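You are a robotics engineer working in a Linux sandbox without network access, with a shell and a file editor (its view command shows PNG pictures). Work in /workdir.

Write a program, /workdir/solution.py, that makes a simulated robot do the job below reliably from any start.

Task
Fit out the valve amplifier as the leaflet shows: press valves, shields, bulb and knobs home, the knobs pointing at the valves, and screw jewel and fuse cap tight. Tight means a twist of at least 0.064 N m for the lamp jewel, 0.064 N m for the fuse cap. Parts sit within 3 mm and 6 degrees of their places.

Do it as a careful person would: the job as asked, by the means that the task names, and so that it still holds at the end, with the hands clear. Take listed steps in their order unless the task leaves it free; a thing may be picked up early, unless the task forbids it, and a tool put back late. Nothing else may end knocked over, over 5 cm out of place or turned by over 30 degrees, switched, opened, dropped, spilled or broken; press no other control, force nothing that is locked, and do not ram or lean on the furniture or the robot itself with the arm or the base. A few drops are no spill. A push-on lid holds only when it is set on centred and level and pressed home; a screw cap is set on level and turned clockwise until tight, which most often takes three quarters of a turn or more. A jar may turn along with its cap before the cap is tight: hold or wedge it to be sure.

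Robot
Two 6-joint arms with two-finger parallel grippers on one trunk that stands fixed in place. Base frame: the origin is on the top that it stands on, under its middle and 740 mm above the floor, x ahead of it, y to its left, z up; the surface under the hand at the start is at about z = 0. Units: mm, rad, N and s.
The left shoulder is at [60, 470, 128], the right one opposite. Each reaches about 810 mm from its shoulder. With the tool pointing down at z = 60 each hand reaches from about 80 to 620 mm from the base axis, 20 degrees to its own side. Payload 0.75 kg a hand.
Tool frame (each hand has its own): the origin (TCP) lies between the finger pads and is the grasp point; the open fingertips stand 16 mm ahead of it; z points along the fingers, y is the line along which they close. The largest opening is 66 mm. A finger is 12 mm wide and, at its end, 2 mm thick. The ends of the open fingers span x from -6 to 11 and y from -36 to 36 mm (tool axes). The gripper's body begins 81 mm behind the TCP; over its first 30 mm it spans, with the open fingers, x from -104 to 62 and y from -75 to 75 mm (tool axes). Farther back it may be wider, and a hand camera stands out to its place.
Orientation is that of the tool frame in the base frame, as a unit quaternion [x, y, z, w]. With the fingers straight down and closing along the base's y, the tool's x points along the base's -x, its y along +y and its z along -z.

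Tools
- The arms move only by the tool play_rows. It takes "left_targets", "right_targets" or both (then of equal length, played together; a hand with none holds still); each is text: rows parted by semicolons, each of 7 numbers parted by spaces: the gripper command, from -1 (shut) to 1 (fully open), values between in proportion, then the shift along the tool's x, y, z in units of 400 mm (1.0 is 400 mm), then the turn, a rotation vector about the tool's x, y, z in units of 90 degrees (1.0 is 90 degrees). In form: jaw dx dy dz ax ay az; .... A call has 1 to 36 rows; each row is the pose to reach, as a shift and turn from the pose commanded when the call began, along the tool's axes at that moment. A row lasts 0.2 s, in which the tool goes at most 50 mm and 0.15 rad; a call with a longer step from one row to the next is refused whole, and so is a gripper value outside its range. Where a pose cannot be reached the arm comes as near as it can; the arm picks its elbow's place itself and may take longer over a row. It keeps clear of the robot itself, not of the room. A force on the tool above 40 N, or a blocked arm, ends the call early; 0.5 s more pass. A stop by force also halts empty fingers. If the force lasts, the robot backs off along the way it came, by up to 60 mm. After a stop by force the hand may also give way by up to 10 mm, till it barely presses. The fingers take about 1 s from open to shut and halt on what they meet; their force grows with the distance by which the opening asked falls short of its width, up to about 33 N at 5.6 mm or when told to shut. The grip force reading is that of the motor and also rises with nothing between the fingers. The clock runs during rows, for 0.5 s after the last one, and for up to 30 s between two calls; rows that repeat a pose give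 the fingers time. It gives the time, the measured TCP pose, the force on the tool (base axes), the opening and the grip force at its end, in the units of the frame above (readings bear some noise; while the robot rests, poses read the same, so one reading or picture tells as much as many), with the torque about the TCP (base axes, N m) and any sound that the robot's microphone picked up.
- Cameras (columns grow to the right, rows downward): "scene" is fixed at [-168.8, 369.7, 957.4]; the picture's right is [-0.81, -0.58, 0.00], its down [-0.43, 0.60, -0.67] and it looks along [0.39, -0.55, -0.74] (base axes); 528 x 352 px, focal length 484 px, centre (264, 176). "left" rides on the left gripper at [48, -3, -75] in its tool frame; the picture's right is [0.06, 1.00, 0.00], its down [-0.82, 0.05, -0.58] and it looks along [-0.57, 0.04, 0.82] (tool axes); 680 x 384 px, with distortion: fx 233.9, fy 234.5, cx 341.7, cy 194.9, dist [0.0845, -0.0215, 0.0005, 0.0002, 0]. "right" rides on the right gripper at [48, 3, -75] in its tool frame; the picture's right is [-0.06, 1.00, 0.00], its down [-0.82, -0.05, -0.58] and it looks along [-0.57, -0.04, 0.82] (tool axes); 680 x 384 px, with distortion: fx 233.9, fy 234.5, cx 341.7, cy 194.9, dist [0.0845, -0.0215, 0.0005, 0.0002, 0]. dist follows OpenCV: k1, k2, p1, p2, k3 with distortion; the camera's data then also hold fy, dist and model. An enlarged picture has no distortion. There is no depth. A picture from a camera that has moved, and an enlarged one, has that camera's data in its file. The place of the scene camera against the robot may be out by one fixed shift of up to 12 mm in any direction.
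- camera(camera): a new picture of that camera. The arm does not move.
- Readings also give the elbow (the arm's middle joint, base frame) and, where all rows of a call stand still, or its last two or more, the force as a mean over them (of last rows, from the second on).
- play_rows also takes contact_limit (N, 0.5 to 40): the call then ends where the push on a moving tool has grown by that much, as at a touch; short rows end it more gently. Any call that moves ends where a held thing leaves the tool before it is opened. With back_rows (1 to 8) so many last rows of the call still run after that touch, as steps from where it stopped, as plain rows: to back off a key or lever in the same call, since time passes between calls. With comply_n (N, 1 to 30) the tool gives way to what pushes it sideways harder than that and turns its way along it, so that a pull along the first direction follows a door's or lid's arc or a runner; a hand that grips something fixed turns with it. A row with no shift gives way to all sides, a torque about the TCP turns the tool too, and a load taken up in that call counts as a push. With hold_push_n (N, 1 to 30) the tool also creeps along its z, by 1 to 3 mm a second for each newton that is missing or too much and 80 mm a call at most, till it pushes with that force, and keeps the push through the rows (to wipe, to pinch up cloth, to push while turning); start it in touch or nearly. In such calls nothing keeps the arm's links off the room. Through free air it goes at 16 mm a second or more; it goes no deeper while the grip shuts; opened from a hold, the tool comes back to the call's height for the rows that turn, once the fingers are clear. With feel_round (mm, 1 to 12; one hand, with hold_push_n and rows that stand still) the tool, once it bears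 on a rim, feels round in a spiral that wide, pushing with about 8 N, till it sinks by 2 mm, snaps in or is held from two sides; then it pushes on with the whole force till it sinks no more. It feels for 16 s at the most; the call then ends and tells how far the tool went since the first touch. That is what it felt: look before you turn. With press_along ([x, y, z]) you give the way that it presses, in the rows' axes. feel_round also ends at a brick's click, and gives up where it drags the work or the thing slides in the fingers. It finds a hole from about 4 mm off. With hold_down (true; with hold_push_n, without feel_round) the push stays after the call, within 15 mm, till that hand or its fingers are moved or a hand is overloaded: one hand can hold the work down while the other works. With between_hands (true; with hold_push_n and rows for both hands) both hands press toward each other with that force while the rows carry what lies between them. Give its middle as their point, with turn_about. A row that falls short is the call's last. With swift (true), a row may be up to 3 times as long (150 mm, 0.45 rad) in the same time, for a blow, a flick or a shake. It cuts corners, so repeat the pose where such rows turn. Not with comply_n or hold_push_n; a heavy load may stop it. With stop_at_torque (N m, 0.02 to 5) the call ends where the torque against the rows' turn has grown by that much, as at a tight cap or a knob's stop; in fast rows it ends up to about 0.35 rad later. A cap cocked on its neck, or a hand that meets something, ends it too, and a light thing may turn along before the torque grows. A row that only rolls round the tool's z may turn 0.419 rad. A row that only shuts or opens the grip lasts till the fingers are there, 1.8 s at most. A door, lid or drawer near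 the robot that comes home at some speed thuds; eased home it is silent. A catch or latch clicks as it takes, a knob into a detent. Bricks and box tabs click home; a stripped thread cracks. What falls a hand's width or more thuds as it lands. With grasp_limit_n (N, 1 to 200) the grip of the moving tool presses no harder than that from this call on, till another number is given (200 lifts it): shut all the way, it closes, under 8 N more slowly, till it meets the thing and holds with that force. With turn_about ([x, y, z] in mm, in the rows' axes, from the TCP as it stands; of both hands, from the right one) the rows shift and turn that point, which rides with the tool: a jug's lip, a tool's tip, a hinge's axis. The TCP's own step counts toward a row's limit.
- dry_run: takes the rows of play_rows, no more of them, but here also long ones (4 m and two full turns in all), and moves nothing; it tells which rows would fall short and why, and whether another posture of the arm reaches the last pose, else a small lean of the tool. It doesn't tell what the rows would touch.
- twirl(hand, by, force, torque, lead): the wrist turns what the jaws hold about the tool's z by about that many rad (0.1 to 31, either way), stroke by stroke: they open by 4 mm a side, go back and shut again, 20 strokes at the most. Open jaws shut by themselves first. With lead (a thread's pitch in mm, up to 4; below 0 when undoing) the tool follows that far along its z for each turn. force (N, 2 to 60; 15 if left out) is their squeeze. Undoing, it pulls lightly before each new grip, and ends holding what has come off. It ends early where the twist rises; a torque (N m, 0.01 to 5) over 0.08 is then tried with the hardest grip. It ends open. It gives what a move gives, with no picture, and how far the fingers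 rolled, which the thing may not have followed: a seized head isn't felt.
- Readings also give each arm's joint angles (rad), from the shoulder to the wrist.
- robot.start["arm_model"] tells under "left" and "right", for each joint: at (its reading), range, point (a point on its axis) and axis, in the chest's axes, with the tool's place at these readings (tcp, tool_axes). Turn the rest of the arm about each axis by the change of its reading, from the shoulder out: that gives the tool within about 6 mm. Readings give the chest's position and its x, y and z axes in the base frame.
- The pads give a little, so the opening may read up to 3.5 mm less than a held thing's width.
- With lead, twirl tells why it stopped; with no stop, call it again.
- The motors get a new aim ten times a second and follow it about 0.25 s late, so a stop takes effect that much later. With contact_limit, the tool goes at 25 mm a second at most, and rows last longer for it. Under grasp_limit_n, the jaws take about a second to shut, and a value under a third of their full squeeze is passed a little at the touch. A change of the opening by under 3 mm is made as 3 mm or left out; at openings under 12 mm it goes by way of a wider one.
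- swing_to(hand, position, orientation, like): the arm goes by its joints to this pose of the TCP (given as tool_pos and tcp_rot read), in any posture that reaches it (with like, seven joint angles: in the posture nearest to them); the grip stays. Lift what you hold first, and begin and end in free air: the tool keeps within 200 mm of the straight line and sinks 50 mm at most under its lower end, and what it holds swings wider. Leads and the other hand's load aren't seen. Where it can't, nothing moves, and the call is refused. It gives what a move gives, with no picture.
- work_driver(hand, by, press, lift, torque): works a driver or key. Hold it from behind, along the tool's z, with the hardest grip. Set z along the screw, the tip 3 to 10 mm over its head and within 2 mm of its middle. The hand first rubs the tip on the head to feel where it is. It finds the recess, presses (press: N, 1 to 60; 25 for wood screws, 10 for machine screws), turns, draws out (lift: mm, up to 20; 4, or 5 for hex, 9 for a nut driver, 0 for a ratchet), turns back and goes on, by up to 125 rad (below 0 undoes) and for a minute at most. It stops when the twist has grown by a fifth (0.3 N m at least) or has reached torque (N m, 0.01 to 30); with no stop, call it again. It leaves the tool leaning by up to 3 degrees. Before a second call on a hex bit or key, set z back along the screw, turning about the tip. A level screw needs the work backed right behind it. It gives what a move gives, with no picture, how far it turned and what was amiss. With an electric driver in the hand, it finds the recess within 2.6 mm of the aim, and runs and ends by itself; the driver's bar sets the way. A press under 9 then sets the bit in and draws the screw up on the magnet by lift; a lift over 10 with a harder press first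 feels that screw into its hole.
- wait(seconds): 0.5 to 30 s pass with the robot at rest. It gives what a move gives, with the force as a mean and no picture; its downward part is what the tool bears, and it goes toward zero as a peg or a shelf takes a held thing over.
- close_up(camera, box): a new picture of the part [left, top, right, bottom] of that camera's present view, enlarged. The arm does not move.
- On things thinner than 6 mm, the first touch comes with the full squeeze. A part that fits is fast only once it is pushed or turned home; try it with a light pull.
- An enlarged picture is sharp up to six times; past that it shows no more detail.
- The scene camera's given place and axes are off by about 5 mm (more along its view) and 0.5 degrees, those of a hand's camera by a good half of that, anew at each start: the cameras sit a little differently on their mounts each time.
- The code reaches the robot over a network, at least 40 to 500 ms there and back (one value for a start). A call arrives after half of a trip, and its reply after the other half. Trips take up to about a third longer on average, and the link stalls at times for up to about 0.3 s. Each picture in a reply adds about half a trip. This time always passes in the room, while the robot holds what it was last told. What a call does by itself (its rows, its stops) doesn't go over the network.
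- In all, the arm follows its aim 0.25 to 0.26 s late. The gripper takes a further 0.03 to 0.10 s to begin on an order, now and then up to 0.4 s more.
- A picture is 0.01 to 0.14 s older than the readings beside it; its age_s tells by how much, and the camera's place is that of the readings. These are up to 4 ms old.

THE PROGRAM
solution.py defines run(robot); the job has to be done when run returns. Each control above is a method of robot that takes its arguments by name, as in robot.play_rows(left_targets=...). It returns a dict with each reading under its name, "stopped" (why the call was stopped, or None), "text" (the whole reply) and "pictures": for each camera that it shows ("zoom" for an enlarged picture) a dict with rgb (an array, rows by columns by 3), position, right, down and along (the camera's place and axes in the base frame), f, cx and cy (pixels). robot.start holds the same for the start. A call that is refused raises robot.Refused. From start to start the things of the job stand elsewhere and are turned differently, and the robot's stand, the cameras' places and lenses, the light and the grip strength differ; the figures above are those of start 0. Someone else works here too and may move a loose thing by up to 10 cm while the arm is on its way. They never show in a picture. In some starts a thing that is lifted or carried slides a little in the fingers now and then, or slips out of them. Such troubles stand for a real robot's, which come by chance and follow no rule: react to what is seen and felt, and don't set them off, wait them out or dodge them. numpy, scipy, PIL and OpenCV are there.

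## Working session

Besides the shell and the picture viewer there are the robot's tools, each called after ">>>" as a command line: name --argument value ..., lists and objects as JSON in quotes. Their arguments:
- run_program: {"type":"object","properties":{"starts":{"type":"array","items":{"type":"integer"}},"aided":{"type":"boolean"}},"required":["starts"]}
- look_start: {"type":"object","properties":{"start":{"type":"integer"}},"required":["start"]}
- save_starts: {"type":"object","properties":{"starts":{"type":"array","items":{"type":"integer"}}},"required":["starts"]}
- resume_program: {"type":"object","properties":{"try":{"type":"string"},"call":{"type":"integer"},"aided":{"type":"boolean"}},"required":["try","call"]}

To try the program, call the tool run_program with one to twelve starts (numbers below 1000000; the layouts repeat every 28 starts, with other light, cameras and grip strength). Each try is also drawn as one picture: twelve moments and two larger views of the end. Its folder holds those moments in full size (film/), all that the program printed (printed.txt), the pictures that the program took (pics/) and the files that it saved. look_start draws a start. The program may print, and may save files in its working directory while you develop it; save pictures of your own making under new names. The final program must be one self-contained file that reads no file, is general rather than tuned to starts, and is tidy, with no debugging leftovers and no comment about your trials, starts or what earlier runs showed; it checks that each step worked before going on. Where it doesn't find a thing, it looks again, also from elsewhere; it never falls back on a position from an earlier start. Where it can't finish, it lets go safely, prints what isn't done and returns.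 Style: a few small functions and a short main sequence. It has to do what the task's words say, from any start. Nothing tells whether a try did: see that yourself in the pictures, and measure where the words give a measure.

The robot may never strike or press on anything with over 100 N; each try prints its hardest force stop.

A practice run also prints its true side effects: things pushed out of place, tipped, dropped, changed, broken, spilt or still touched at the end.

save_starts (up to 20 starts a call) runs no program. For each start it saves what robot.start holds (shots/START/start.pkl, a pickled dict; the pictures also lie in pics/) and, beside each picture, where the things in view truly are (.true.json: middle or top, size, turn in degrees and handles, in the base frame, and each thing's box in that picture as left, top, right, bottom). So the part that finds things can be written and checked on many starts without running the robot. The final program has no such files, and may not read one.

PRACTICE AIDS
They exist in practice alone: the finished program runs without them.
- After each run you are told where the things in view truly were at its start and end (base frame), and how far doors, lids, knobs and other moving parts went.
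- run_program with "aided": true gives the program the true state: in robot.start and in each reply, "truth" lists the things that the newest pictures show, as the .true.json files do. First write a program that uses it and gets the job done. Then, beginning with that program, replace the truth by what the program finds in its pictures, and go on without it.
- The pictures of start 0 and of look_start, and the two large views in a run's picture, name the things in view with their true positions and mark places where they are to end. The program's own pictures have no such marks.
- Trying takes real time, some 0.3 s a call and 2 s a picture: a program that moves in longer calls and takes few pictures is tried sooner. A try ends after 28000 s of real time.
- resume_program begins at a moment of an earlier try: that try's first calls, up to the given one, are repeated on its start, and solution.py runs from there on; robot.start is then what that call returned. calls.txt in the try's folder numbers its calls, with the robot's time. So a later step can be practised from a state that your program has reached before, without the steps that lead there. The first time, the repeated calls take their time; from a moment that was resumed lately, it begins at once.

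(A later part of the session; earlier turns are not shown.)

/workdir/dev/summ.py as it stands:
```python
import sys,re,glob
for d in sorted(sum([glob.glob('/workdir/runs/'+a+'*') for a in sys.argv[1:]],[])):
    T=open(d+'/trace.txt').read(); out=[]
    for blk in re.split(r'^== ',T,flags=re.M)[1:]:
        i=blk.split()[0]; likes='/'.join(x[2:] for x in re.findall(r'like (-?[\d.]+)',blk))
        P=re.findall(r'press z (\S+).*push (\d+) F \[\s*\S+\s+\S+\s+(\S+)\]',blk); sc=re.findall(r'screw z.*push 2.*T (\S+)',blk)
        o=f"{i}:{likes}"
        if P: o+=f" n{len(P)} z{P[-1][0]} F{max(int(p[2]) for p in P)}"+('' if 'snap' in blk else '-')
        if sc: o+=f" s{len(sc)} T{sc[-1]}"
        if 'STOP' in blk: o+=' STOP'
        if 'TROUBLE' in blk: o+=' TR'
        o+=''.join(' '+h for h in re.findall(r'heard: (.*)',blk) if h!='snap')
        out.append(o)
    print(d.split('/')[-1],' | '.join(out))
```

```bash
cd /workdir && cat src/c_vision.py src/d_arm.py
```

```text
# ---------------------------------------------------------------- seeing

def tone(colours):
    """Colours in a space where brightness counts for less than hue."""
    logs = np.log(colours + 10)
    return logs - 0.7 * logs.mean(-1, keepdims=True)


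class Picture:
    """A picture from the hand camera. Points are given to it in the camera's frame."""

    def __init__(self, shot, joints, opening):
        self.colours = cv2.GaussianBlur(shot["rgb"].astype(np.float32), (0, 0), 0.7)
        self.focal = np.array([shot["f"], shot.get("fy", shot["f"])])
        self.centre = np.array([shot["cx"], shot["cy"]]) - 0.5
        self.distortion = shot.get("dist", (0, 0))[:2]
        self.joints, self.opening = joints, opening
        self.camera = np.eye(4)

    def project(self, points):
        flat = points[..., :2] / np.maximum(points[..., 2:], 1)
        squared = np.minimum(flat[..., :1] ** 2 + flat[..., 1:] ** 2, 2.8)
        bend = 1 + self.distortion[0] * squared + self.distortion[1] * squared ** 2
        return flat * bend * self.focal + self.centre

    def sample(self, pixels):
        """Colours at a 2-D array of pixels; NaN where nothing can be seen."""
        return cv2.remap(self.colours, pixels.astype(np.float32), None, cv2.INTER_LINEAR, borderValue=[np.nan] * 3)

    def hide(self, points):
        hull = cv2.convexHull(self.project(points).astype(np.int32))
        cv2.fillConvexPoly(self.colours, hull, [np.nan] * 3)

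    def trace(self, edges, pose):
        """The pixels of the edges of a thing at this pose, and their outward normals."""
        pixels = self.project(apply(pose, edges[:, :3]))
        along = self.project(apply(pose, edges[:, :3] + 0.05 * edges[:, 3:6])) - pixels
        return pixels, np.c_[-along[:, 1], along[:, 0]] / (norm(along, axis=1)[:, None] + 1e-12)

    def steps(self, edges, pose, reach, least):
        """The strongest colour step within reach pixels across each edge point, where there is one."""
        pixels, normals = self.trace(edges, pose)
        offsets = np.arange(-reach - 1.5, reach + 1.51, 0.5)
        across = pixels[:, None] + offsets[:, None] * normals[:, None]
        along = (normals[:, ::-1] * (1, -1))[:, None]
        colours = sum(self.sample(across + k * along) for k in (-1.2, 0, 1.2)) / 3
        profile = np.einsum("nsc,nc->ns", colours, edges[:, 6:])
        drop = profile[:, :-4] - profile[:, 4:]
        best = np.clip(np.nan_to_num(drop).argmax(1), 1, drop.shape[1] - 2)
        before, peak, after = (drop[np.arange(len(best)), best + k] for k in (-1, 0, 1))
        fraction = np.clip(0.5 * (before - after) / np.minimum(before - 2 * peak + after, -1e-6), -1, 1)
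        found = (peak > least) & (peak >= before) & (peak >= after)
        spots = pixels + (offsets[best + 2] + fraction / 2)[:, None] * normals
        return edges[found, :3], spots[found], normals[found]

    def outline(self, kind, pose, count):
        """The visible outline of a part at this pose, as an edge list with colours for weights."""
        edges, covers = [], []
        for points, colour in kind.solids:
            pixels = self.project(apply(pose, points)).astype(np.float32)
            hull = cv2.convexHull(pixels, clockwise=True, returnPoints=False)[:, 0]
            if colour is not None:
                ring = np.r_[hull, hull[0]]
                run = np.r_[0, np.cumsum(norm(np.diff(pixels[ring], axis=0), axis=1))]
                at = (np.arange(count) + 0.5) / count * run[-1]
                side = np.searchsorted(run, at) - 1
                way = points[ring[side + 1]] - points[ring[side]]
                places = points[ring[side]] + way * ((at - run[side]) / np.diff(run)[side])[:, None]
                seen = [all(cv2.pointPolygonTest(cover, tuple(pixel), True) < -1 for cover in covers)
                        for pixel in self.project(apply(pose, places))]
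                edges.append(np.c_[places, way / norm(way, axis=1)[:, None], np.tile(colour, (count, 1))][seen])
            covers.append(pixels[hull])
        return np.concatenate(edges)

    def likeness(self, kind, pose, shifts=((0, 0, 0),), slack=0.0):
        """How well (up to 1) a part shows at each shift along its own axes, give or take slack mm."""
        pose = inv(self.camera) @ pose
        edges = self.outline(kind, pose, 32)
        gap = max(1.5, slack * self.focal[0] / max(pose[2, 3], 1)) * self.trace(edges, pose)[1]
        pixels = self.project(apply(pose, edges[:, :3]) + (shifts @ pose[:3, :3].T)[:, None])
        wanted = tone(edges[:, 6:]).astype(np.float32)
        inside, outside = (norm(tone(self.sample(pixels + side * gap)) - wanted, axis=2) for side in (-1, 1))
        return np.nan_to_num(np.clip((outside - inside) / (0.05 + inside / 2), -1, 1)).mean(1)

    def contrasts(self, kind, pose):
        """The outline of a part, weighted by how its colours differ from what lies around it."""
        edges = self.outline(kind, pose, 64)
        pixels, normals = self.trace(edges, pose)
        around = self.sample((pixels + 1.5 * self.focal[0] / pose[2, 3] * normals)[None])[0]
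        edges[:, 6:] = (edges[:, 6:] - around) / (norm(edges[:, 6:] - around, axis=1)[:, None] + 1)
        return edges


def fit(views, place, spread, reaches, least=8):
    """Finds the parameters for which a thing at place(parameters) lies on the edges in the pictures.

    views are pairs of a picture and a function that gives the edge list for a pose; spread is the
    parameters' prior spread about zero. Returns them, their covariance and how many points agree.
    """
    spread = np.array(spread, float)
    values = np.zeros(len(spread))
    for reach in reaches:
        poses = [place(values + change) for change in np.r_[[0 * spread], np.diag(1e-3 * spread)]]
        errors = []
        for picture, shape in views:
            points, spots, normals = picture.steps(shape(poses[0]), poses[0], reach, least)
            errors.append([((picture.project(apply(pose, points)) - spots) * normals).sum(1) for pose in poses])
        errors = np.concatenate(errors, axis=1)
        error, slope = errors[0], (errors[1:] - errors[0]).T / 1e-3
        step, scale = np.zeros(len(spread)), max(reach / 3, 0.4)
        for soft in (1.5, 1.5, 1, 1, 1, 1):
            weight = 1 / (1 + ((error + slope @ step) / (scale * soft)) ** 2) ** 2 / (2 * scale) ** 2
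            normal = slope.T @ (weight[:, None] * slope) + np.eye(len(spread))
            step = -np.linalg.solve(normal, slope.T @ (weight * error) + values / spread)
        values = values + step * spread
    return values, inv(normal) * np.outer(spread, spread), np.sum(np.abs(error + slope @ step) < 0.7)


def grid(*spans):
    """All combinations of the values from -extent to extent, for each (extent, step)."""
    axes = [step * np.arange(-round(extent / step), round(extent / step) + 1) for extent, step in spans]
    return np.stack(np.meshgrid(*axes, indexing="ij"), -1).reshape(-1, len(axes))


def search(picture, kind, pose, shifts, turns, slack):
    """The best match among these shifts and turns from the pose: (likeness, pose)."""
    turns = turns if kind.pointed else [0]
    scores = np.array([picture.likeness(kind, pose @ upright((0, 0, 0), turn), shifts, slack) for turn in turns])
    turn, shift = np.unravel_index(scores.argmax(), scores.shape)
    return scores.max(), pose @ upright((0, 0, 0), turns[turn]) @ pose_of(shift=shifts[shift])


def refine(picture, kind, pose, spread, lean=1e-4):
    """Fits a part from near this pose: (likeness, pose). It may shift by about spread mm along its axes and lean."""
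    middle = pose_of(shift=(0, 0, kind.grasp))

    def moved(values):
        return pose @ middle @ pose_of((0, values[3], values[4] * kind.pointed), values[:3]) @ inv(middle)

    to_camera = inv(picture.camera)
    pixel = picture.focal[0] / (to_camera @ pose @ middle)[2, 3]
    reaches = np.maximum(pixel * np.array([1.5, 1, 0.6, 0.4, 0.3]), 1.2)
    views = [(picture, lambda seen: picture.contrasts(kind, seen))]
    best = moved(fit(views, lambda values: to_camera @ moved(values), (*spread, lean, 0.2), reaches)[0])
    return picture.likeness(kind, best, slack=0.4)[0], best


def sightings(picture, kind, foot):
    """Parts of this kind anywhere on the table in view, the likeliest first: (likeness, pose)."""
    cells = grid((330, 30), (420, 30), (0, 1)) + (-45, 0, TABLE + foot)
    pixels = picture.project(apply(inv(picture.camera), cells))
    in_view = (np.abs(pixels - (340, 192)) < (360, 212)).all(1)
    on_chassis = (np.abs(cells[:, :2]) < (70, 145)).all(1)
    shifts = grid((15, 2), (15, 2), (0, 1))
    rough = [search(picture, kind, upright(cell), shifts, range(0, 360, 30), 1.5) for cell in cells[in_view & ~on_chassis]]
    found = []
    for _, pose in sorted(rough, key=lambda match: -match[0])[:4 * len(kind.places) + 4]:
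        pose = search(picture, kind, pose, grid((10, 1), (10, 1), (0, 1)), range(-30, 211, 15), 0.7)[1]
        found.append(refine(picture, kind, pose, (2, 2, 0.5)))
    kept = []
    for likeness, pose in sorted(found, key=lambda match: -match[0]):
        if all(norm(pose[:2, 3] - other[:2, 3]) > 20 for _, other in kept):
            kept.append((likeness, pose))
    return kept


def red_panel(picture):
    """The rough pose of the chassis, from its red panel seen in plan."""
    plan = grid((300, 2), (400, 2), (0, 1)) + (380, -220, -TABLE)
    pixels = picture.project(apply(inv(picture.camera), plan)).reshape(301, 401, 2)
    red, green, blue = picture.sample(pixels).transpose(2, 0, 1)
    mask = ((red > 1.45 * green + 3) & (green < 1.3 * blue + 3)).astype(np.float32)
    matches = []
    for yaw in range(-40, 41, 2):
        local = apply(upright((0, 0, 0), -yaw), grid((170, 2), (170, 2), (0, 1)))
        beyond = (np.abs(local[:, :2]) - (25, 152)).max(1).reshape(171, 171)
        panel, border = beyond < 0, (beyond > 0) & (beyond < 14)
        score = cv2.filter2D(mask, -1, panel / panel.sum() - border / border.sum(), borderType=cv2.BORDER_CONSTANT)
        matches.append((score.max(), upright(plan[score.argmax()], yaw) @ pose_of(shift=(54, 0, 0))))
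    return max(matches, key=lambda match: match[0])


# ---------------------------------------------------------------- the arm

JOINTS = [0, 1, 3, 4, 5, 6]                        # the readings that belong to real joints
STIFFNESS = np.array([70, 270, 270, 55, 120, 20])  # N m a radian
PADS, WRIST = np.array([3.0, 0, 12]), (0, 0, -200)
REACH = 595                                        # from the shoulder to the wrist
CLEAR = 124                                        # the height at which the hand passes over everything
FINGER = np.array([(-1.2, -0.3, 16), (7.8, -0.3, 16), (-1.2, 3.5, 16), (8.3, 3.5, 16),
                   (-26, 6.7, -50), (18.2, 6.7, -34), (19, 25, -34), (-26, 30, -50)])
TOOL = pose_of(shift=(0, -0.3, -1.2))


class Kinematics:
    def __init__(self, start):
        model = start["arm_model"]["right"]
        chest = pose_from_axes(start["chest axes"], start["chest position"])
        axes = np.array(model["axis"])[JOINTS] @ chest[:3, :3].T
        self.axes = axes / norm(axes, axis=1)[:, None]
        self.points = apply(chest, np.array(model["point"])[JOINTS])
        self.at, self.limits = np.array(model["at"])[JOINTS], np.array(model["range"])[JOINTS]
        self.tool = chest @ pose_from_axes(model["tool_axes"], model["tcp"])

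    def forward(self, joints):
        """The tool's pose and Jacobian."""
        pose, axes, points = np.eye(4), [], []
        for axis, point, angle in zip(self.axes, self.points, joints - self.at):
            axes.append(pose[:3, :3] @ axis)
            points.append(apply(pose, point))
            pose = pose @ pose_of(axis * angle, point) @ pose_of(shift=-point)
        pose = pose @ self.tool
        return pose, np.r_[np.cross(axes, pose[:3, 3] - points).T, np.transpose(axes)]

    def inverse(self, goal, joints):
        """The joint angles near these that put the tool at the goal."""
        for _ in range(60):
            pose, jacobian = self.forward(joints)
            error = np.r_[goal[:3, 3] - pose[:3, 3], 200 * turn_of(goal @ inv(pose))]
            if norm(error) < 0.01:
                break
            jacobian[3:] *= 200
            step = np.linalg.solve(jacobian.T @ jacobian + 25 * np.eye(6), jacobian.T @ error)
            joints = np.clip(joints + step * min(1, 0.4 / np.abs(step).max()), *self.limits.T)
        return joints


class Arm:
    """The right arm, moved by where it truly is rather than by where it reads."""

    def __init__(self, robot):
        self.robot, self.kinematics = robot, Kinematics(robot.start)
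        self.chassis = np.eye(4)       # the chassis frame in the base frame
        self.offsets = np.zeros(6)     # true joint angles less their readings
        self.tip, self.jaw = PADS, 1.0
        self.sense = np.zeros(6)       # the way that each joint turned last
        self.read(robot.start)
        self.forget_goal()
        self.adrift = False            # whether a stop has changed the commanded pose
        self.lens = robot.start["pictures"]["right"]
        self.read_mount = self.mount = inv(self.reading) @ self.camera_reading(self.lens)

    @staticmethod
    def camera_reading(shot):
        return pose_from_axes([shot["right"], shot["down"], shot["along"]], shot["position"])

    def read(self, reply):
        self.reading = pose_of(Rotation.from_quat(reply["right_tcp_rot"]).as_rotvec(), reply["right_tool_pos"])
        self.joints = self.kinematics.inverse(self.reading, np.array(reply["right_joint angles"])[JOINTS])
        self.opening, self.stopped = reply["right_opening"], reply.get("stopped")
        self.force, self.twist = reply["right_contact_force"][2], reply["right_torque"][2]

    def forget_goal(self):
        self.command, self.goal, self.trim, self.push = self.reading, self.stance(), np.zeros(3), 0

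    def tool(self, joints):
        """The tool's true pose at these joint readings."""
        return inv(self.chassis) @ self.kinematics.forward(joints + self.offsets)[0] @ TOOL

    def stance(self):
        return self.unwound(stance_of(self.tool(self.joints), self.tip))

    def shoulder(self):
        return apply(inv(self.chassis), self.kinematics.points[1])

    def unwound(self, stance):
        """The same stance, with its yaw within half a turn of the way that the arm points."""
        way = heading(stance[:3] - self.shoulder())
        return np.r_[stance[:3], way + wrap(stance[3] - way), stance[4]]

    def within_reach(self, stance):
        """The stance, drawn toward the shoulder as far as the arm's length demands."""
        wrist = apply(tool_pose(stance, self.tip), WRIST) - self.shoulder()
        share = min(1, np.sqrt(REACH ** 2 - wrist[2] ** 2) / norm(wrist[:2]))
        return stance + np.r_[(share - 1) * wrist[:2], 0, 0, 0]

    def work_at(self, tip):
        """Makes this point of the tool frame the one that stances refer to."""
        self.goal = np.r_[apply(tool_pose(self.goal, self.tip), tip), self.goal[3:]]
        self.tip = np.array(tip, float)

    def play(self, poses, **options):
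        """Plays tool poses, as they read, and returns the robot's words."""
        words = ""
        for first in range(0, len(poses), 36):
            batch = poses[first:first + 36]
            steps = [inv(self.command) @ pose for pose in batch]
            rows = [np.r_[self.jaw, step[:3, 3] / 400, turn_of(step) / (np.pi / 2)] for step in steps]
            text = ";".join(" ".join(f"{value:.5f}" for value in row) for row in rows)
            reply = self.robot.play_rows(right_targets=text, **options)
            self.read(reply)
            self.command, words = batch[-1], words + reply["text"]
            if self.stopped:
                self.forget_goal()
                self.adrift = True
                break
        return words

    def grip(self, opening):
        self.jaw = np.clip(opening / 33 - 1, -1, 1)
        self.play([self.command])

    def aim(self, joints, push):
        """The pose to command so that the soft joints come to these readings and push down."""
        tool, jacobian = self.kinematics.forward(joints)
        lag_forward = np.array([-1, 2.5, 0, -1.5, -3, -2]) / 1000
        lag_back = np.array([1, -0.088 * jacobian[2, 1] - 8.6, 18, 1.5, 3, 2]) / 1000
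        lag = (lag_forward + lag_back) / 2 + self.sense * (lag_forward - lag_back) / 2
        lever = (jacobian[2] + np.cross(jacobian[3:].T, tool[:3, :3] @ self.tip)[:, 2]) / 1000
        return self.kinematics.forward(joints - lag - lever * push / STIFFNESS)[0]

    def move(self, goal, step=30, push=0, rest=0, **options):
        """Goes straight to a stance in rows of step mm, to end pushing down with push newtons."""
        def joints_for(stance, near):
            pose = self.chassis @ tool_pose(self.within_reach(stance), self.tip) @ inv(TOOL)
            return self.kinematics.inverse(pose, near + self.offsets) - self.offsets

        goal = np.array(goal, float)
        way = goal - self.goal
        count = int(np.ceil(max(norm(way[:3]) / step, norm(way[3:]) / 6, abs(push - self.push) / 5, 1)))
        joints, poses = joints_for(self.goal, self.joints), [self.command]
        for share in np.arange(1, count + 1) / count:
            joints, before = joints_for(self.goal + share * way, joints), joints
            self.sense = np.clip(self.sense + (joints - before) / 0.001, -1, 1)
            trim = pose_of(shift=self.chassis[:3, :3] @ self.trim)
            poses += rows_between(poses[-1], trim @ self.aim(joints, self.push + share * (push - self.push)))
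        self.goal, self.push = goal, push
        return self.play(poses[1:] + poses[-1:] * rest, **options)

    def travel(self, goal):
        """Rises clear of everything and goes over a stance."""
        self.trim = np.zeros(3)
        if self.goal[2] < CLEAR - 5:
            self.move(raised(self.goal, CLEAR - self.goal[2]))
        if self.adrift:
            turn = Rotation.from_matrix(self.command[:3, :3]).as_quat()
            self.read(self.robot.swing_to(hand="right", position=self.command[:3, 3].tolist(), orientation=turn.tolist(),
                                          like=np.insert(self.joints, 2, 0).tolist()))
            self.adrift = False
        self.move(raised(np.array(goal, float), max(0, CLEAR - goal[2])), rest=1)

    def lower(self, goal, *heights):
        """Comes down through these heights over a stance, trimming away the error at each."""
        for height in heights:
            self.move(raised(goal, height), step=15)
            self.trim = self.trim + (raised(goal, height) - self.stance())[:3] * (0.7, 0.7, 0.5)

    def look(self, box=None):
        """A picture of the whole view or of a box in it, with the fingers left in."""
        if box is None:
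            shot = self.robot.camera(camera="right")["pictures"]["right"]
        else:
            shot = self.robot.close_up(camera="right", box=[int(edge) for edge in box])["pictures"]["zoom"]
        joints = self.kinematics.inverse(self.camera_reading(shot) @ inv(self.read_mount), self.joints)
        picture = Picture(shot, joints, self.opening)
        picture.camera = self.tool(joints) @ self.mount
        return picture

    def look_past_fingers(self, box):
        picture = self.look(box)
        for side in (1, -1):
            picture.hide(apply(inv(self.mount), (FINGER + (0, self.opening / 2, 0)) * (1, side, 1)))
        return picture

    def look_at(self, kind, pose, margin):
        """An enlarged picture of a part at this pose and of margin mm around it."""
        corners = grid(*[(kind.radius + margin,) * 2] * 2, (kind.height / 2,) * 2) + (0, 0, kind.height / 2)
        corners = apply(inv(self.tool(self.joints) @ self.mount) @ pose, corners)
        pixels = Picture(self.lens, self.joints, self.opening).project(corners)
        half = np.array([680, 384]) * np.clip(np.max(np.ptp(pixels, axis=0) / (1360, 768)), 0.1, 0.5)
        middle = np.clip((pixels.min(0) + pixels.max(0)) / 2, half, (680, 384) - half)
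        return self.look_past_fingers(np.r_[middle - half, middle + half])


def rows_between(start, end):
    """Poses from start to end, no farther apart than a row can go."""
    turn, shift = turn_of(end @ inv(start)), end[:3, 3] - start[:3, 3]
    count = int(max(norm(shift) / 46, norm(turn) / 0.14)) + 1
    return [pose_of(turn * share, start[:3, 3] + shift * share) @ pose_of(turn_of(start))
            for share in np.arange(1, count + 1) / count]
```

```bash
cd /workdir && cat src/e_cal.py src/f_plan.py
```

```text
# ---------------------------------------------------------------- calibration

def find_mount(arm):
    """Finds where the camera sits on the hand, from the dark fingers against the wall."""
    arm.move((266, -527, 287, -50, 35), rest=1)
    views = []
    for opening in (66, 22, 44):
        arm.grip(opening)
        views.append((arm.look(), lambda _, edges=finger_edges(arm.opening): edges))
    arm.grip(66)

    def mount(values):
        return pose_of(values[:3], arm.read_mount[:3, 3] + values[3:]) @ pose_of(turn_of(arm.read_mount))

    values, _, agree = fit(views, lambda values: inv(mount(values)), [0.006] * 3 + [5] * 3, (30, 25, 20, 12, 6, 3, 2, 1.2), 15)
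    if agree < 120:
        raise Trouble("the fingers were not found in the hand camera")
    arm.mount = mount(values)


def find_chassis(arm):
    """Finds the chassis roughly and returns the picture that showed it."""
    for x, y in ((330, -240), (260, -200), (380, -300)):
        arm.move((x, y, 314, 0, 0), rest=1)
        picture = arm.look()
        score, chassis = red_panel(picture)
        if score > 0.3:
            arm.chassis = chassis
            arm.forget_goal()
            return picture
    raise Trouble("the chassis was not found")


def calibrate(arm):
    """Finds the chassis and the joints' offsets together, from views of the chassis from all round."""
    find_mount(arm)
    picture = find_chassis(arm)
    chassis, mount, edges, sights = arm.chassis, arm.mount, chassis_edges(), []
    spread = np.array([0.1, 20, 20, 10, 0.002, 0.01, 0.01, 0.05, 0.03, 0.05] + [0.003] * 3 + [0.3] * 3)
    pivot = pose_of(shift=(0, 0, 100))

    def misfit(scaled):
        values = scaled * spread
        arm.chassis = chassis @ pose_of((0, 0, values[0]), values[1:4])
        arm.offsets, arm.mount = values[4:10], mount @ pose_of(values[10:13], values[13:])
        errors = [(weight, inv(arm.tool(joints) @ arm.mount @ pivot) @ seen) for joints, seen, weight in sights]
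        return np.concatenate([scaled] + [weight @ np.r_[turn_of(error), error[:3, 3]] for weight, error in errors])

    scaled = np.zeros(len(spread))
    for stance in (None, (-25, -70, 134, -45, 0), (-142, -60, 116, 0, 30), (-77, -34, 115, 60, 25),
                   (-20, 30, 134, 80, 0), (-30, 70, 94, 10, 0), (-30, -60, 94, 0, 0)):
        if stance:
            arm.move(stance, rest=1)
            picture = arm.look()
        expected = inv(arm.tool(picture.joints) @ arm.mount @ pivot)

        def place(values):
            return pivot @ pose_of(values[:3], values[3:]) @ expected

        doubt = [0.06] * 3 + [9] * 3 if len(sights) < 4 else [0.02] * 3 + [3] * 3
        reaches = (14, 10, 7, 5, 3, 2, 1.5, 1.2)[bool(sights):]
        values, covariance, agree = fit([(picture, lambda _: edges)], place, doubt, reaches)
        if agree >= 60:
            weight = np.linalg.cholesky(inv(2 * covariance + np.diag([0.0008] * 3 + [0.15] * 3) ** 2)).T
            sights.append((picture.joints, inv(place(values)) @ pivot, weight))
            scaled = least_squares(misfit, scaled, loss="soft_l1", f_scale=2, max_nfev=8).x
            misfit(scaled)
            arm.goal = arm.stance()
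    if len(sights) < 5:
        raise Trouble("the chassis was not seen well enough to work on it")


# ---------------------------------------------------------------- room for the hand

class Bench:
    """Where the parts are: (kind, pose) for the loose ones and for those that are fitted."""

    def __init__(self):
        self.loose, self.fitted = [], []

    def wanted(self, kind):
        return len(kind.places) - sum(other is kind for other, _ in self.fitted)

    def obstacles(self, but):
        """Rounded boxes (x, y, half length, half width, rounding, top) for all that is not at but."""
        boxes = [(0, 0, 78, 151, 2, 0), (58, -75, 16, 39, 2, 48), (58, 71, 14, 29, 2, 38), (58, 131, 0, 0, 13, 48)]
        for kind, pose in self.loose + self.fitted:
            if norm(pose[:2, 3] - but[:2]) > 10:
                boxes.append((*pose[:2, 3], 0, 0, kind.radius, pose[2, 3] + kind.height))
        # The leaflet leans back behind the chassis, but not where a part stands.
        right = max([-330] + [pose[1, 3] + 50 for _, pose in self.loose if pose[0, 3] > 110 and pose[1, 3] < 0])
        for x in range(115, 260, 15):
            boxes.append((x + 100, (330 + right) / 2, 98, (330 - right) / 2, 2, TABLE + 1.8 * (x - 100)))
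        return np.array(boxes)


def hand_points(opening):
    """Points on the fingers, their rail, the camera and the motor block, in the tool frame."""
    points = [grid((22, 22), (79, 8), (0, 1)) + (0, 0, -73), grid((11, 11), (18, 9), (0, 1)) + (53, 0, -73),
              grid((27, 9), (32, 8), (0, 1)) + (-88, 0, -97)]
    for back in range(0, 90, 8):
        outside, half = min(2 + 0.42 * back, 26), min(4.5 + 0.38 * back, 29)
        section = grid((half, half / 2), (outside / 2, outside / 2), (0, 1)) + (3 - 0.05 * back, (opening + outside) / 2, 16 - back)
        points += [section, section * (1, -1, 1)]
    return np.concatenate(points)


def clearance(arm, stance, hand, obstacles):
    """The hand's gap to the obstacles at a stance, or less where the arm is near its limits."""
    tool = tool_pose(stance, PADS)
    points = apply(tool, hand)[:, None]
    beside = norm(np.maximum(np.abs(points[..., :2] - obstacles[:, :2]) - obstacles[:, 2:4], 0), axis=2) - obstacles[:, 4]
    over = points[..., 2] - obstacles[:, 5]
    gap = np.where(over > 0, np.hypot(np.maximum(beside, 0), over), beside).min()
    wrist = apply(tool, WRIST) - arm.shoulder()
    return min(gap, REACH + 5 - norm(wrist + (0, 0, 55)), norm(wrist[:2]) - 120, 165 - abs(wrap(stance[3] - heading(wrist))))


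def stances(arm, bench, kind, foot, yaws, pitch, opening):
    """(clearance, stance) for gripping a part that has its foot here, for each yaw."""
    hand, obstacles = hand_points(opening), bench.obstacles(foot)
    options = [arm.unwound(np.r_[foot + (0, 0, kind.grasp), yaw, pitch]) for yaw in yaws]
    return [(clearance(arm, stance, hand, obstacles), stance) for stance in options]


def plan(arm, bench, kind, pose, place):
    """The stances in which to take a part and to fit it, with the same lean: the roomiest and plainest."""
    def best(foot, yaws, pitch, opening, pointer):
        merits = []
        for gap, stance in stances(arm, bench, kind, foot, yaws, pitch, opening):
            awkward = abs(stance[3] - heading(foot - arm.shoulder())) / 50 + abs(pitch - kind.pitch) / 15
            askew = kind.pointed * abs(wrap(2 * (stance[3] - pointer))) / 20
            merits.append((min(gap, 7) + 3 * min(gap - 3, 0) - awkward - askew, gap, stance))
        return max(merits, key=lambda merit: merit[0])

    all_round, pointer = np.arange(0, 360, 10), heading(pose[:3, 0])
    ways = [(pointer + flip + np.arange(-40, 41, 10), [flip]) for flip in (0, 180)]
    pairs = [(best(pose[:3, 3], taking, pitch, kind.gape, pointer),
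              best(np.r_[place, kind.home], fitting, pitch, kind.width + 9, 0))
             for pitch in (0, 10, 20, 30, 40) for taking, fitting in (ways if kind.pointed else [(all_round,) * 2])]
    taking, fitting = max(pairs, key=lambda pair: pair[0][0] + pair[1][0])
    if min(taking[1], fitting[1]) < 0:
        raise Trouble("there is no room for the hand")
    return taking[2], fitting[2]


def sweep(arm, bench, kind, place, pitch):
    """The widest free stroke for screwing at a place: its first and last yaw."""
    yaws = heading(np.r_[place, 0] - arm.shoulder()) + np.arange(-100, 101, 5)
    free = [gap > 3 for gap, _ in stances(arm, bench, kind, np.r_[place, kind.home], yaws, pitch, kind.width + 7)]
    spans = [(last - first, yaws[last], yaws[first]) for last in range(len(yaws)) for first in range(last)
             if all(free[first:last + 1])]
    if not spans:
        raise Trouble("there is no room to turn it")
    return max(spans)[1:]
```

```bash
cd /workdir && cat src/g_take.py src/h_fit.py; cat solution.py; cat dev/tracing.py dev/build.py dev/hook.py
```

```text
# ---------------------------------------------------------------- finding and taking a part

def body(kind, pose):
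    return apply(pose, np.r_[lathe((0, kind.radius / 2)), np.concatenate([points for points, _ in kind.solids])])


def survey(arm, bench):
    """Finds the loose parts from the three lookouts."""
    bench.loose = []
    for lookout in (OVER_BOARD, OVER_KNOBS, OVER_TRAY):
        arm.travel(lookout)
        picture = arm.look_past_fingers((170, 0, 510, 192))
        for kind in sorted((kind for kind in KINDS if kind.lookout == lookout), key=lambda kind: -kind.radius):
            for likeness, pose in sightings(picture, kind, kind.foot)[:bench.wanted(kind)]:
                if likeness > 0.33:
                    bench.loose.append((kind, pose))
                    picture.hide(apply(inv(picture.camera), body(kind, pose)))


def overlook(arm, position):
    """A stance from which the camera has a good view of a place on the table."""
    way = position - arm.shoulder()
    pitch = np.clip((norm(way[:2]) - 400) / 7, 0, 30)
    return np.r_[position[:2] - 2.5 * pitch * way[:2] / norm(way[:2]), CLEAR, heading(way), pitch]


def locate(arm, kind, pose, within):
    """Looks closely at a loose part and returns its pose."""
    picture = arm.look_at(kind, pose, within + 5)
    pose = search(picture, kind, pose, grid((within, 1), (within, 1), (0, 1)), range(-20, 21, 10), 0.7)[1]
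    likeness, pose = refine(picture, kind, pose, (2, 2, 1))
    if likeness < 0.3:
        raise Trouble("it is not where it was seen")
    return pose


def check_grip(arm, kind):
    if not -3 < arm.opening - kind.width < 3 + 9 * kind.pointed:
        raise Trouble("it is not between the fingers")


def take(arm, bench, kind, place):
    """Picks up a part. Returns its pose in the tool frame, and the yaw that it is to have at its place."""
    stock = [part for part in bench.loose if part[0] is kind]
    if not stock:
        raise Trouble("it was not found")
    part = min(stock, key=lambda part: norm(part[1][:2, 3] - place))
    arm.travel(overlook(arm, part[1][:3, 3]))
    pose = locate(arm, kind, part[1], 12)
    grasp, put = plan(arm, bench, kind, pose, place)
    arm.grip(kind.gape)
    arm.travel(grasp)
    over = kind.height - kind.grasp + 10
    arm.lower(grasp, over + 12, over)
    seen = locate(arm, kind, pose, 5)
    grasp = np.r_[seen[:3, 3] + (0, 0, kind.grasp), grasp[3:]]
    arm.lower(grasp, over - 5, over / 3, 0)
    foot = apply(inv(arm.tool(arm.joints)), seen[:3, 3]) * (1, 0, 1)
    flipped = kind.pointed and abs(wrap(heading(seen[:3, 0]) - grasp[3])) > 90
    held = pose_of((0, np.radians(arm.stance()[4] - 180), 0), foot) @ upright((0, 0, 0), 180 * flipped)
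    arm.grip(0)
    check_grip(arm, kind)
    bench.loose = [other for other in bench.loose if other is not part]
    arm.move(raised(grasp, 10), step=4)
    arm.move(raised(grasp, 35), step=10)
    check_grip(arm, kind)
    return held, 0 if kind.pointed else put[3]


# ---------------------------------------------------------------- fitting a part

def line_up(arm, kind, place, held, yaw):
    """Brings the held part over its place and looks at it. Returns the stance that has it home."""
    def seat():
        arm.work_at(held[:3, 3])
        return arm.unwound(stance_of(upright((*place, kind.home), yaw) @ inv(held), arm.tip))

    over = kind.entry - kind.home + 20
    stance = seat()
    arm.travel(stance)
    arm.lower(stance, over + 15, over)
    check_grip(arm, kind)
    picture = arm.look_at(kind, arm.tool(arm.joints) @ held, 25)
    if kind.pointed:
        tool = picture.camera @ inv(arm.mount)
        pose = search(picture, kind, tool @ held, grid((8, 1), (2, 1), (1, 1)), range(-40, 41, 5), 0.7)[1]
        held = inv(tool) @ refine(picture, kind, pose, (2, 1, 0.5))[1]
    return seat()


def press(arm, kind, seat, most):
    """Lowers the part to its seat, pushing harder as it resists. Tells whether it snapped home."""
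    depth = kind.entry - kind.home
    arm.lower(seat, depth + 13, depth + 8, depth + 3)
    free, load = arm.force, 0
    for _ in range(25):
        aimed, height = arm.goal[2] - seat[2], arm.stance()[2] - seat[2]
        if load > 3:
            words = arm.move(raised(seat, min(aimed, height - 1)), step=2, push=min(load + 4, most))
        else:
            words = arm.move(raised(seat, aimed - (10 if 16 < aimed < depth - 5 else 3)), step=3)
        load = arm.force - free
        if "snap" in words:
            return True
        if arm.stopped or load > most - 2 or height < -8:
            break
    return False


def let_go(arm, kind):
    """Eases off, opens the fingers and lifts them clear of the part."""
    arm.move(np.r_[arm.goal[:2], arm.stance()[2], arm.goal[3:]])
    arm.grip(kind.width + 9)
    arm.work_at(PADS)
    arm.move(raised(arm.goal, kind.height - kind.grasp + 12), step=8)


def screw(arm, bench, kind, seat):
    """Turns the part clockwise, stroke by stroke, until it is tight."""
    first, last = sweep(arm, bench, kind, seat[:2], seat[4])
    top, turned = arm.stance()[2], 0
    for _ in range(24):
        turned += arm.goal[3] - last
        height = max(top - turned / 360, top - 4)
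        arm.move(np.r_[seat[:2], height, last, seat[4]], push=2)
        if arm.twist > 0.13:
            return True
        arm.grip(kind.width + 7)
        arm.move(np.r_[seat[:2], height, first, seat[4]])
        arm.grip(kind.width - 3)
        if turned > 1500:
            break
    return False


def fit_part(arm, bench, kind, place):
    held, yaw = take(arm, bench, kind, place)
    for attempt, (forward, left) in enumerate(((0, 0), (1.8, 0), (-1.8, 0), (0, 1.5), (0, -1.5))):
        seat = line_up(arm, kind, place, held, yaw) if attempt == 0 else seat
        aside = seat + np.r_[apply(upright((0, 0, 0), seat[3]), (forward, left, 0)), 0, 0]
        done = press(arm, kind, aside, 30 if kind.fixing == "snap" else 7)
        if kind.fixing == "drop":
            done = arm.stance()[2] < kind.home + 4
        if kind.fixing == "screw":
            done = screw(arm, bench, kind, aside)
        if done or kind.fixing == "screw":
            break
        arm.trim = np.zeros(3)
        arm.move(raised(aside, kind.entry - kind.home + 28), step=5)
        arm.lower(aside, kind.entry - kind.home + 20)
        arm.look_at(kind, arm.tool(arm.joints) @ held, 25)
    let_go(arm, kind)
    bench.fitted.append((kind, upright((*place, kind.home))))
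    return attempt if done else "FAIL"


import sys; sys.path.insert(0,'/workdir/dev')

import tracing as tr
from hook import Proxy,S,save,sol
RESUME=None
def run(robot):
    robot=Proxy(robot); first=0
    try:
        if RESUME: arm,bench=tr.restore(robot,'/workdir/runs/%s/ck%d.pkl'%RESUME); first=RESUME[1]
        else:
            arm,bench=sol.Arm(robot),sol.Bench(); sol.calibrate(arm); sol.survey(arm,bench)
        for i,(kind,place) in list(enumerate([(k,p) for k in sol.KINDS for p in k.places]))[first:]:
            tr.checkpoint(arm,bench,i); tr.say(kind.name,place)
            try: r=sol.fit_part(arm,bench,kind,place); r!=0 and print(i,r,end='; ')
            except sol.Trouble as e:
                print(i,e); tr.say('TROUBLE',e); arm.grip(kind.width+12); arm.work_at(sol.PADS); arm.travel(arm.goal)
        arm.travel((-120,0,150,0,20)); S['tag']='end'; arm.look()
    finally: save()
"""dev only: traces the steps into trace.txt"""
from hook import *
import hook
from numpy.linalg import inv,norm
OUT=open('trace.txt','w',buffering=1)
def say(*a): print(*a,file=OUT)
hook.print=say; print=__builtins__["print"]
def wrapf(owner,name,after=None,before=None):
    f=getattr(owner,name)
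    def g(*a,**k):
        if before: before(*a,**k)
        r=f(*a,**k)
        if after: after(r,*a,**k)
        return r
    setattr(owner,name,g)
def tag(t):
    def f(*a,**k): S['tag']=t
    return f
def refined(r,picture,kind,pose,*a,**k):
    if S['tag']=='lookout': return
    picture.rec['marks'].append((kind.name,r[1],'%.2f'%r[0]))
    say(f"  pic{len(LOG)-1} {S['tag']} like {r[0]:.2f} at",r[1][:3,3].round(1),'head %.0f tilt %.1f'%(sol.heading(r[1][:3,0]),np.degrees(np.arccos(min(1,r[1][2,2])))))
wrapf(sol,'refine',refined)
for n,t in (('survey','lookout'),('take','take'),('line_up','hover'),('press','press'),('screw','screw'),('let_go','letgo'),('inspect','inspect')):
    if hasattr(sol,n): wrapf(sol,n,before=tag(t))
wrapf(sol,'plan',lambda r,arm,bench,kind,*a:say('  plan',r[0].round(),r[1].round(),'gaps',[round(sol.stances(arm,bench,kind,u[:3]-(0,0,kind.grasp),[u[3]],u[4],o)[0][0]) for u,o in zip(r,(kind.gape,kind.width+9))]))
wrapf(sol,'sweep',lambda r,*a:say('  sweep',np.round(r)))
wrapf(sol,'take',lambda r,arm,*a:say('  took, opening',arm.opening,'held',r[0][:3,3].round(1)))
wrapf(sol,'line_up',lambda r,arm,kind,place,*a:say('  seat',(r-np.r_[place,kind.home,0,0]).round(1),'tip',arm.tip.round(1),'opening',arm.opening))
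def moved(r,arm,goal,*a,**k):
    if S['tag']:
        e=arm.stance()-goal
        say(f"    {S['n']} {S['tag']} z {arm.stance()[2]:.1f} yaw {arm.stance()[3]:.0f} err {e[0]:.1f} {e[1]:.1f} {e[2]:.1f} {e[3]:.1f} {e[4]:.1f} push {k.get('push',0):.0f} F",np.round(arm.robot.last['right_contact_force']).astype(int),f"T {arm.twist:.2f} o {arm.opening}")
wrapf(sol.Arm,'move',moved)
def checkpoint(arm,bench,i):
    d={k:v for k,v in arm.__dict__.items() if k!='robot'}
    b={k:[(x.name,p) for x,p in v] for k,v in bench.__dict__.items()}
    pickle.dump((d,b,S['n']),open(f'ck{i}.pkl','wb')); say(f"== {i} call {S['n']} t {S['time']:.0f}")
def restore(robot,path):
    d,b,n=pickle.load(open(path,'rb')); arm=sol.Arm.__new__(sol.Arm); arm.__dict__.update(d); arm.robot=robot; S['n']=n
    bench=sol.Bench(); bench.__dict__.update({k:[(KIND[x],p) for x,p in v] for k,v in b.items()})
    if 'right_tool_pos' in robot.start: arm.read(robot.start)
    return arm,bench

_la=sol.Arm.look_at
def look_at(arm,kind,pose,margin):
    p=_la(arm,kind,pose,margin); p.rec['expected']=(kind.name,pose); return p
sol.Arm.look_at=look_at
import glob
def build():
    s=''.join(open(f).read() for f in sorted(glob.glob('/workdir/src/[a-z]_*.py'))).rstrip()+'\n'
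    open('/workdir/dev/sol.py','w').write(s); return s
if __name__=='__main__': print(build().count('\n'),'lines')
"""dev only: logs pictures and state"""
import sys,pickle,time,os,numpy as np,cv2
sys.path.insert(0,'/workdir/dev')
import sol
np.set_printoptions(precision=2,suppress=True,linewidth=170)
LOG=[]; S=dict(n=0,tag='',truth={},time=0)
class Proxy:
    def __init__(s,r): s.r=r; s.start=r.start; s.Refused=r.Refused; s.last=r.start
    def __getattr__(s,name):
        def f(**k):
            r=getattr(s.r,name)(**k); S['n']+=1
            if name in('camera','close_up'): S['shot']=list(r['pictures'].values())[0]; S['truthnow']=r.get('truth')
            else:
                s.last=r; S['time']=r['time_s']
                for l in r['text'].split('\n'):
                    if l.startswith('heard') or 'heard:' in l: print('   ',S['n'],l[:150])
                if r.get('stopped'): print('    STOP',S['n'],r['stopped'][:170])
            return r
        return f
_look=sol.Arm.look
def look(a,box=None):
    p=_look(a,box); sh=dict(S['shot']); sh['jpg']=cv2.imencode('.png',sh.pop('rgb'))[1]
    p.rec=dict(shot=sh,joints=p.joints,opening=p.opening,camera=p.camera,mount=a.mount,chassis=a.chassis,tag=S['tag'],truth=S['truthnow'],n=S['n'],box=box,marks=[],goal=a.goal.copy())
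    LOG.append(p.rec); return p
sol.Arm.look=look
def save(): pickle.dump(LOG,open('log.pkl','wb'))
def load(run): return pickle.load(open(f'/workdir/runs/{run}/log.pkl','rb'))
def rgb(r): return cv2.imdecode(r['shot']['jpg'],1)
def pic(r,hide=True,s=sol):
    p=s.Picture(dict(r['shot'],rgb=rgb(r)),r['joints'],r['opening']); p.camera=r['camera']; p.rec=r
    if hide:
        for side in (1,-1): p.hide(s.apply(np.linalg.inv(r['mount']),(s.FINGER+(0,r['opening']/2,0))*(1,side,1)))
    return p
def draw(p,items,k=1,gain=1.3,mask=True):
    im=np.clip(rgb(p.rec)[...,::-1]*gain,0,255).astype(np.uint8)
    if mask: im[np.isnan(p.colours[...,0])]+=np.array([40,0,40],np.uint8)
    im=cv2.resize(im,None,fx=k,fy=k,interpolation=cv2.INTER_CUBIC)
    for kind,pose,txt in items:
        P=np.linalg.inv(p.camera)@pose; uv=(p.trace(p.outline(kind,P,40),P)[0]+.5)*k-.5
        for u,v in uv:
            if abs(u)<1e4 and abs(v)<1e4: cv2.circle(im,(int(u*8+.5),int(v*8+.5)),6,(0,255,0),-1,cv2.LINE_AA,3)
        if txt: cv2.putText(im,txt,(int(np.clip(uv[:,0].max(),0,im.shape[1]-110)),int(np.clip(uv[:,1].mean(),12,im.shape[0]-3))),0,.45,(0,255,255),1)
    return im
def mont(ims,cols):
    h=max(i.shape[0] for i in ims); w=max(i.shape[1] for i in ims); M=np.zeros(((len(ims)+cols-1)//cols*h,cols*w,3),np.uint8)
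    for i,im in enumerate(ims): M[i//cols*h:i//cols*h+im.shape[0],i%cols*w:i%cols*w+im.shape[1]]=im
    return M
KIND={k.name:k for k in sol.KINDS}
TRUE={'small valve':'small valve','valve shield':'shield','power valve':'power valve','rectifier valve':'rectifier','pilot bulb':'bulb','lamp jewel':'jewel','glass fuse':'fuse','fuse cap':'fuse cap','pointer knob':'knob'}
```

```bash
cd /workdir && ls runs/027_start1 runs/027_start1/film | head -60; python dev/summ.py 027 | head -200
```

```text
runs/027_start1:
calls.txt
ck0.pkl
ck1.pkl
ck10.pkl
ck11.pkl
ck12.pkl
ck13.pkl
ck14.pkl
ck15.pkl
ck16.pkl
ck17.pkl
ck2.pkl
ck3.pkl
ck4.pkl
ck5.pkl
ck6.pkl
ck7.pkl
ck8.pkl
ck9.pkl
film
film.png
log.pkl
pics
printed.txt
solution.py
trace.txt

runs/027_start1/film:
00_0s.png
01_37s.png
02_81s.png
03_120s.png
04_169s.png
05_238s.png
06_294s.png
07_405s.png
08_560s.png
09_740s.png
10_821s.png
11_947s.png
027_start1 0:66/46 n7 z0.0 F21 | 1:50/47 n8 z0.4 F16 | 2:70/62 n8 z-3.2 F25 | 3:82/87 n14 z-2.0 F20 | 4:80/81 n15 z-1.4 F23 | 5:85/84 n17 z-0.4 F23 | 6:65/43 n11 z0.2 F21 | 7:62/32 n9 z0.3 F21 | 8:74/52 n12 z-0.6 F22 | 9:88/92 n9 z-0.3 F16 | 10:61/77 n5 z12.1 F15- s9 T0.17 | 11:85/81 n11 z-1.6 F8- | 12:61/63 n8 z19.3 F15- s8 T0.29 | 13:87/93/59 n7 z2.4 F22 | 14:86/97/51 n8 z2.1 F21 | 15:88/88/45 n9 z0.2 F20 | 16:85/96/51 n9 z2.5 F22 | 17:84/96/50 n8 z3.6 F22
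027_start12 0:73/65 n8 z0.6 F17 | 1:69/56 n8 z0.2 F26 | 2:61/50 n8 z-0.5 F26 | 3:88/00 n14 z2.2 F20 | 4:92/99 n16 z2.3 F22 | 5:80/00 n16 z2.5 F23 | 6:57/47 n10 z-0.6 F25 | 7:56/44 n10 z0.3 F22 | 8:70/50 n12 z-0.4 F24 | 9:92/87 n9 z-0.6 F21 | 10:58/91 n5 z10.4 F13- s9 T0.25 | 11:81/77 n11 z-1.6 F9- | 12:00 TR | 13:88/75/36 n94 z40.2 F35- | 14:85/89/40 n11 z0.9 F20 | 15:91/79/52 n7 z3.3 F24 | 16:86/90/52 n7 z3.7 F21 | 17:87/86/45 n9 z1.4 F12
027_start14 0:64/46 n9 z-0.7 F22 | 1:79/63 n9 z-1.8 F18 | 2:63/53 n8 z-0.1 F17 | 3:00/88 n13 z-1.3 F19 | 4:98/76 n16 z-6.0 F20 | 5:97/78 n16 z-0.0 F20 | 6:64/42 n11 z0.4 F25 | 7:55/31 n11 z-1.9 F25 | 8:65/55 n11 z-0.5 F21 | 9:82/87 n64 z35.9 F32- STOP | 10:52/83 n5 z11.2 F9- s9 T0.27 | 11:85/77 n11 z-2.6 F11- | 12:76/78 n8 z19.9 F14- s10 T0.28 | 13:88/43/50 n9 z2.6 F24 | 14:87/94/40 n10 z0.6 F27 | 15:84/89/49 n7 z3.4 F18 | 16:86/95/46 n7 z2.0 F19 | 17:89/92/46 n10 z1.0 F19
027_start17 0:74/67 n8 z-0.7 F24 | 1:76/75 n8 z-1.0 F25 | 2:67/65 n7 z1.2 F15 | 3:71/90 n15 z0.1 F22 | 4:98/96 n15 z-0.1 F19 | 5:91/93 n16 z-0.6 F20 | 6:61/52 n10 z0.6 F22 | 7:59/40 n9 z0.4 F18 | 8:63/41 n12 z-0.7 F23 | 9:80/81 n9 z-1.7 F20 | 10:65/83 n5 z11.5 F14- s8 T0.14 | 11:80/80 n11 z-2.0 F8- | 12:75/85 n8 z20.2 F10- s10 T0.19 | 13:85/93/57 n6 z3.3 F20 | 14:86/91/54 n7 z3.0 F24 | 15:85/94/53 n9 z2.2 F20 | 16:81/93/43 n9 z0.6 F15 | 17:85/94/45 n10 z-0.2 F28 pop
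027_start3 0:70/21 TR | 1:72/34 n9 z-0.3 F21 | 2:71/70 n8 z0.5 F18 | 3:77/87 n16 z-13.3 F21 | 4:78/83 n14 z0.6 F20 | 5:70/90 n16 z1.2 F20 | 6:62/56 n11 z-0.4 F24 | 7:60/40 n10 z0.1 F25 | 8:68/49 n12 z-1.8 F21 | 9:70/75 n10 z-2.0 F25 | 10:56/76 n5 z12.2 F15- s9 T0.29 | 11:82/77 n11 z-1.6 F10- | 12:58/21 TR | 13:93/01 TR | 14:13 TR | 15:13 TR | 16:98/64/58 n10 z2.8 F24 | 17:13 TR
027_start7 0:66/55 n7 z0.4 F13 | 1:80/48 n7 z-0.2 F11 | 2:53/36 n8 z-0.1 F18 | 3:82/69 n16 z-4.2 F21 | 4:81/66 n16 z-3.2 F22 | 5:93/69 n17 z-3.5 F21 | 6:64/40 n10 z0.2 F26 | 7:59/32 n10 z-1.3 F26 | 8:70/61 n11 z-1.5 F21 | 9:79/85 n10 z-1.3 F24 | 10:53/68 n5 z12.6 F13- s9 T0.21 | 11:83/70 n11 z-1.9 F11- | 12:79/65 n8 z19.8 F11- s8 T0.20 | 13:88/50/46 n9 z-0.3 F25 | 14:85/95/41 n9 z3.3 F21 | 15:94/82/46 n9 z0.7 F15 | 16:89/88/59 n9 z3.7 F16 | 17:87/92/47 n9 z3.0 F23 pop
```

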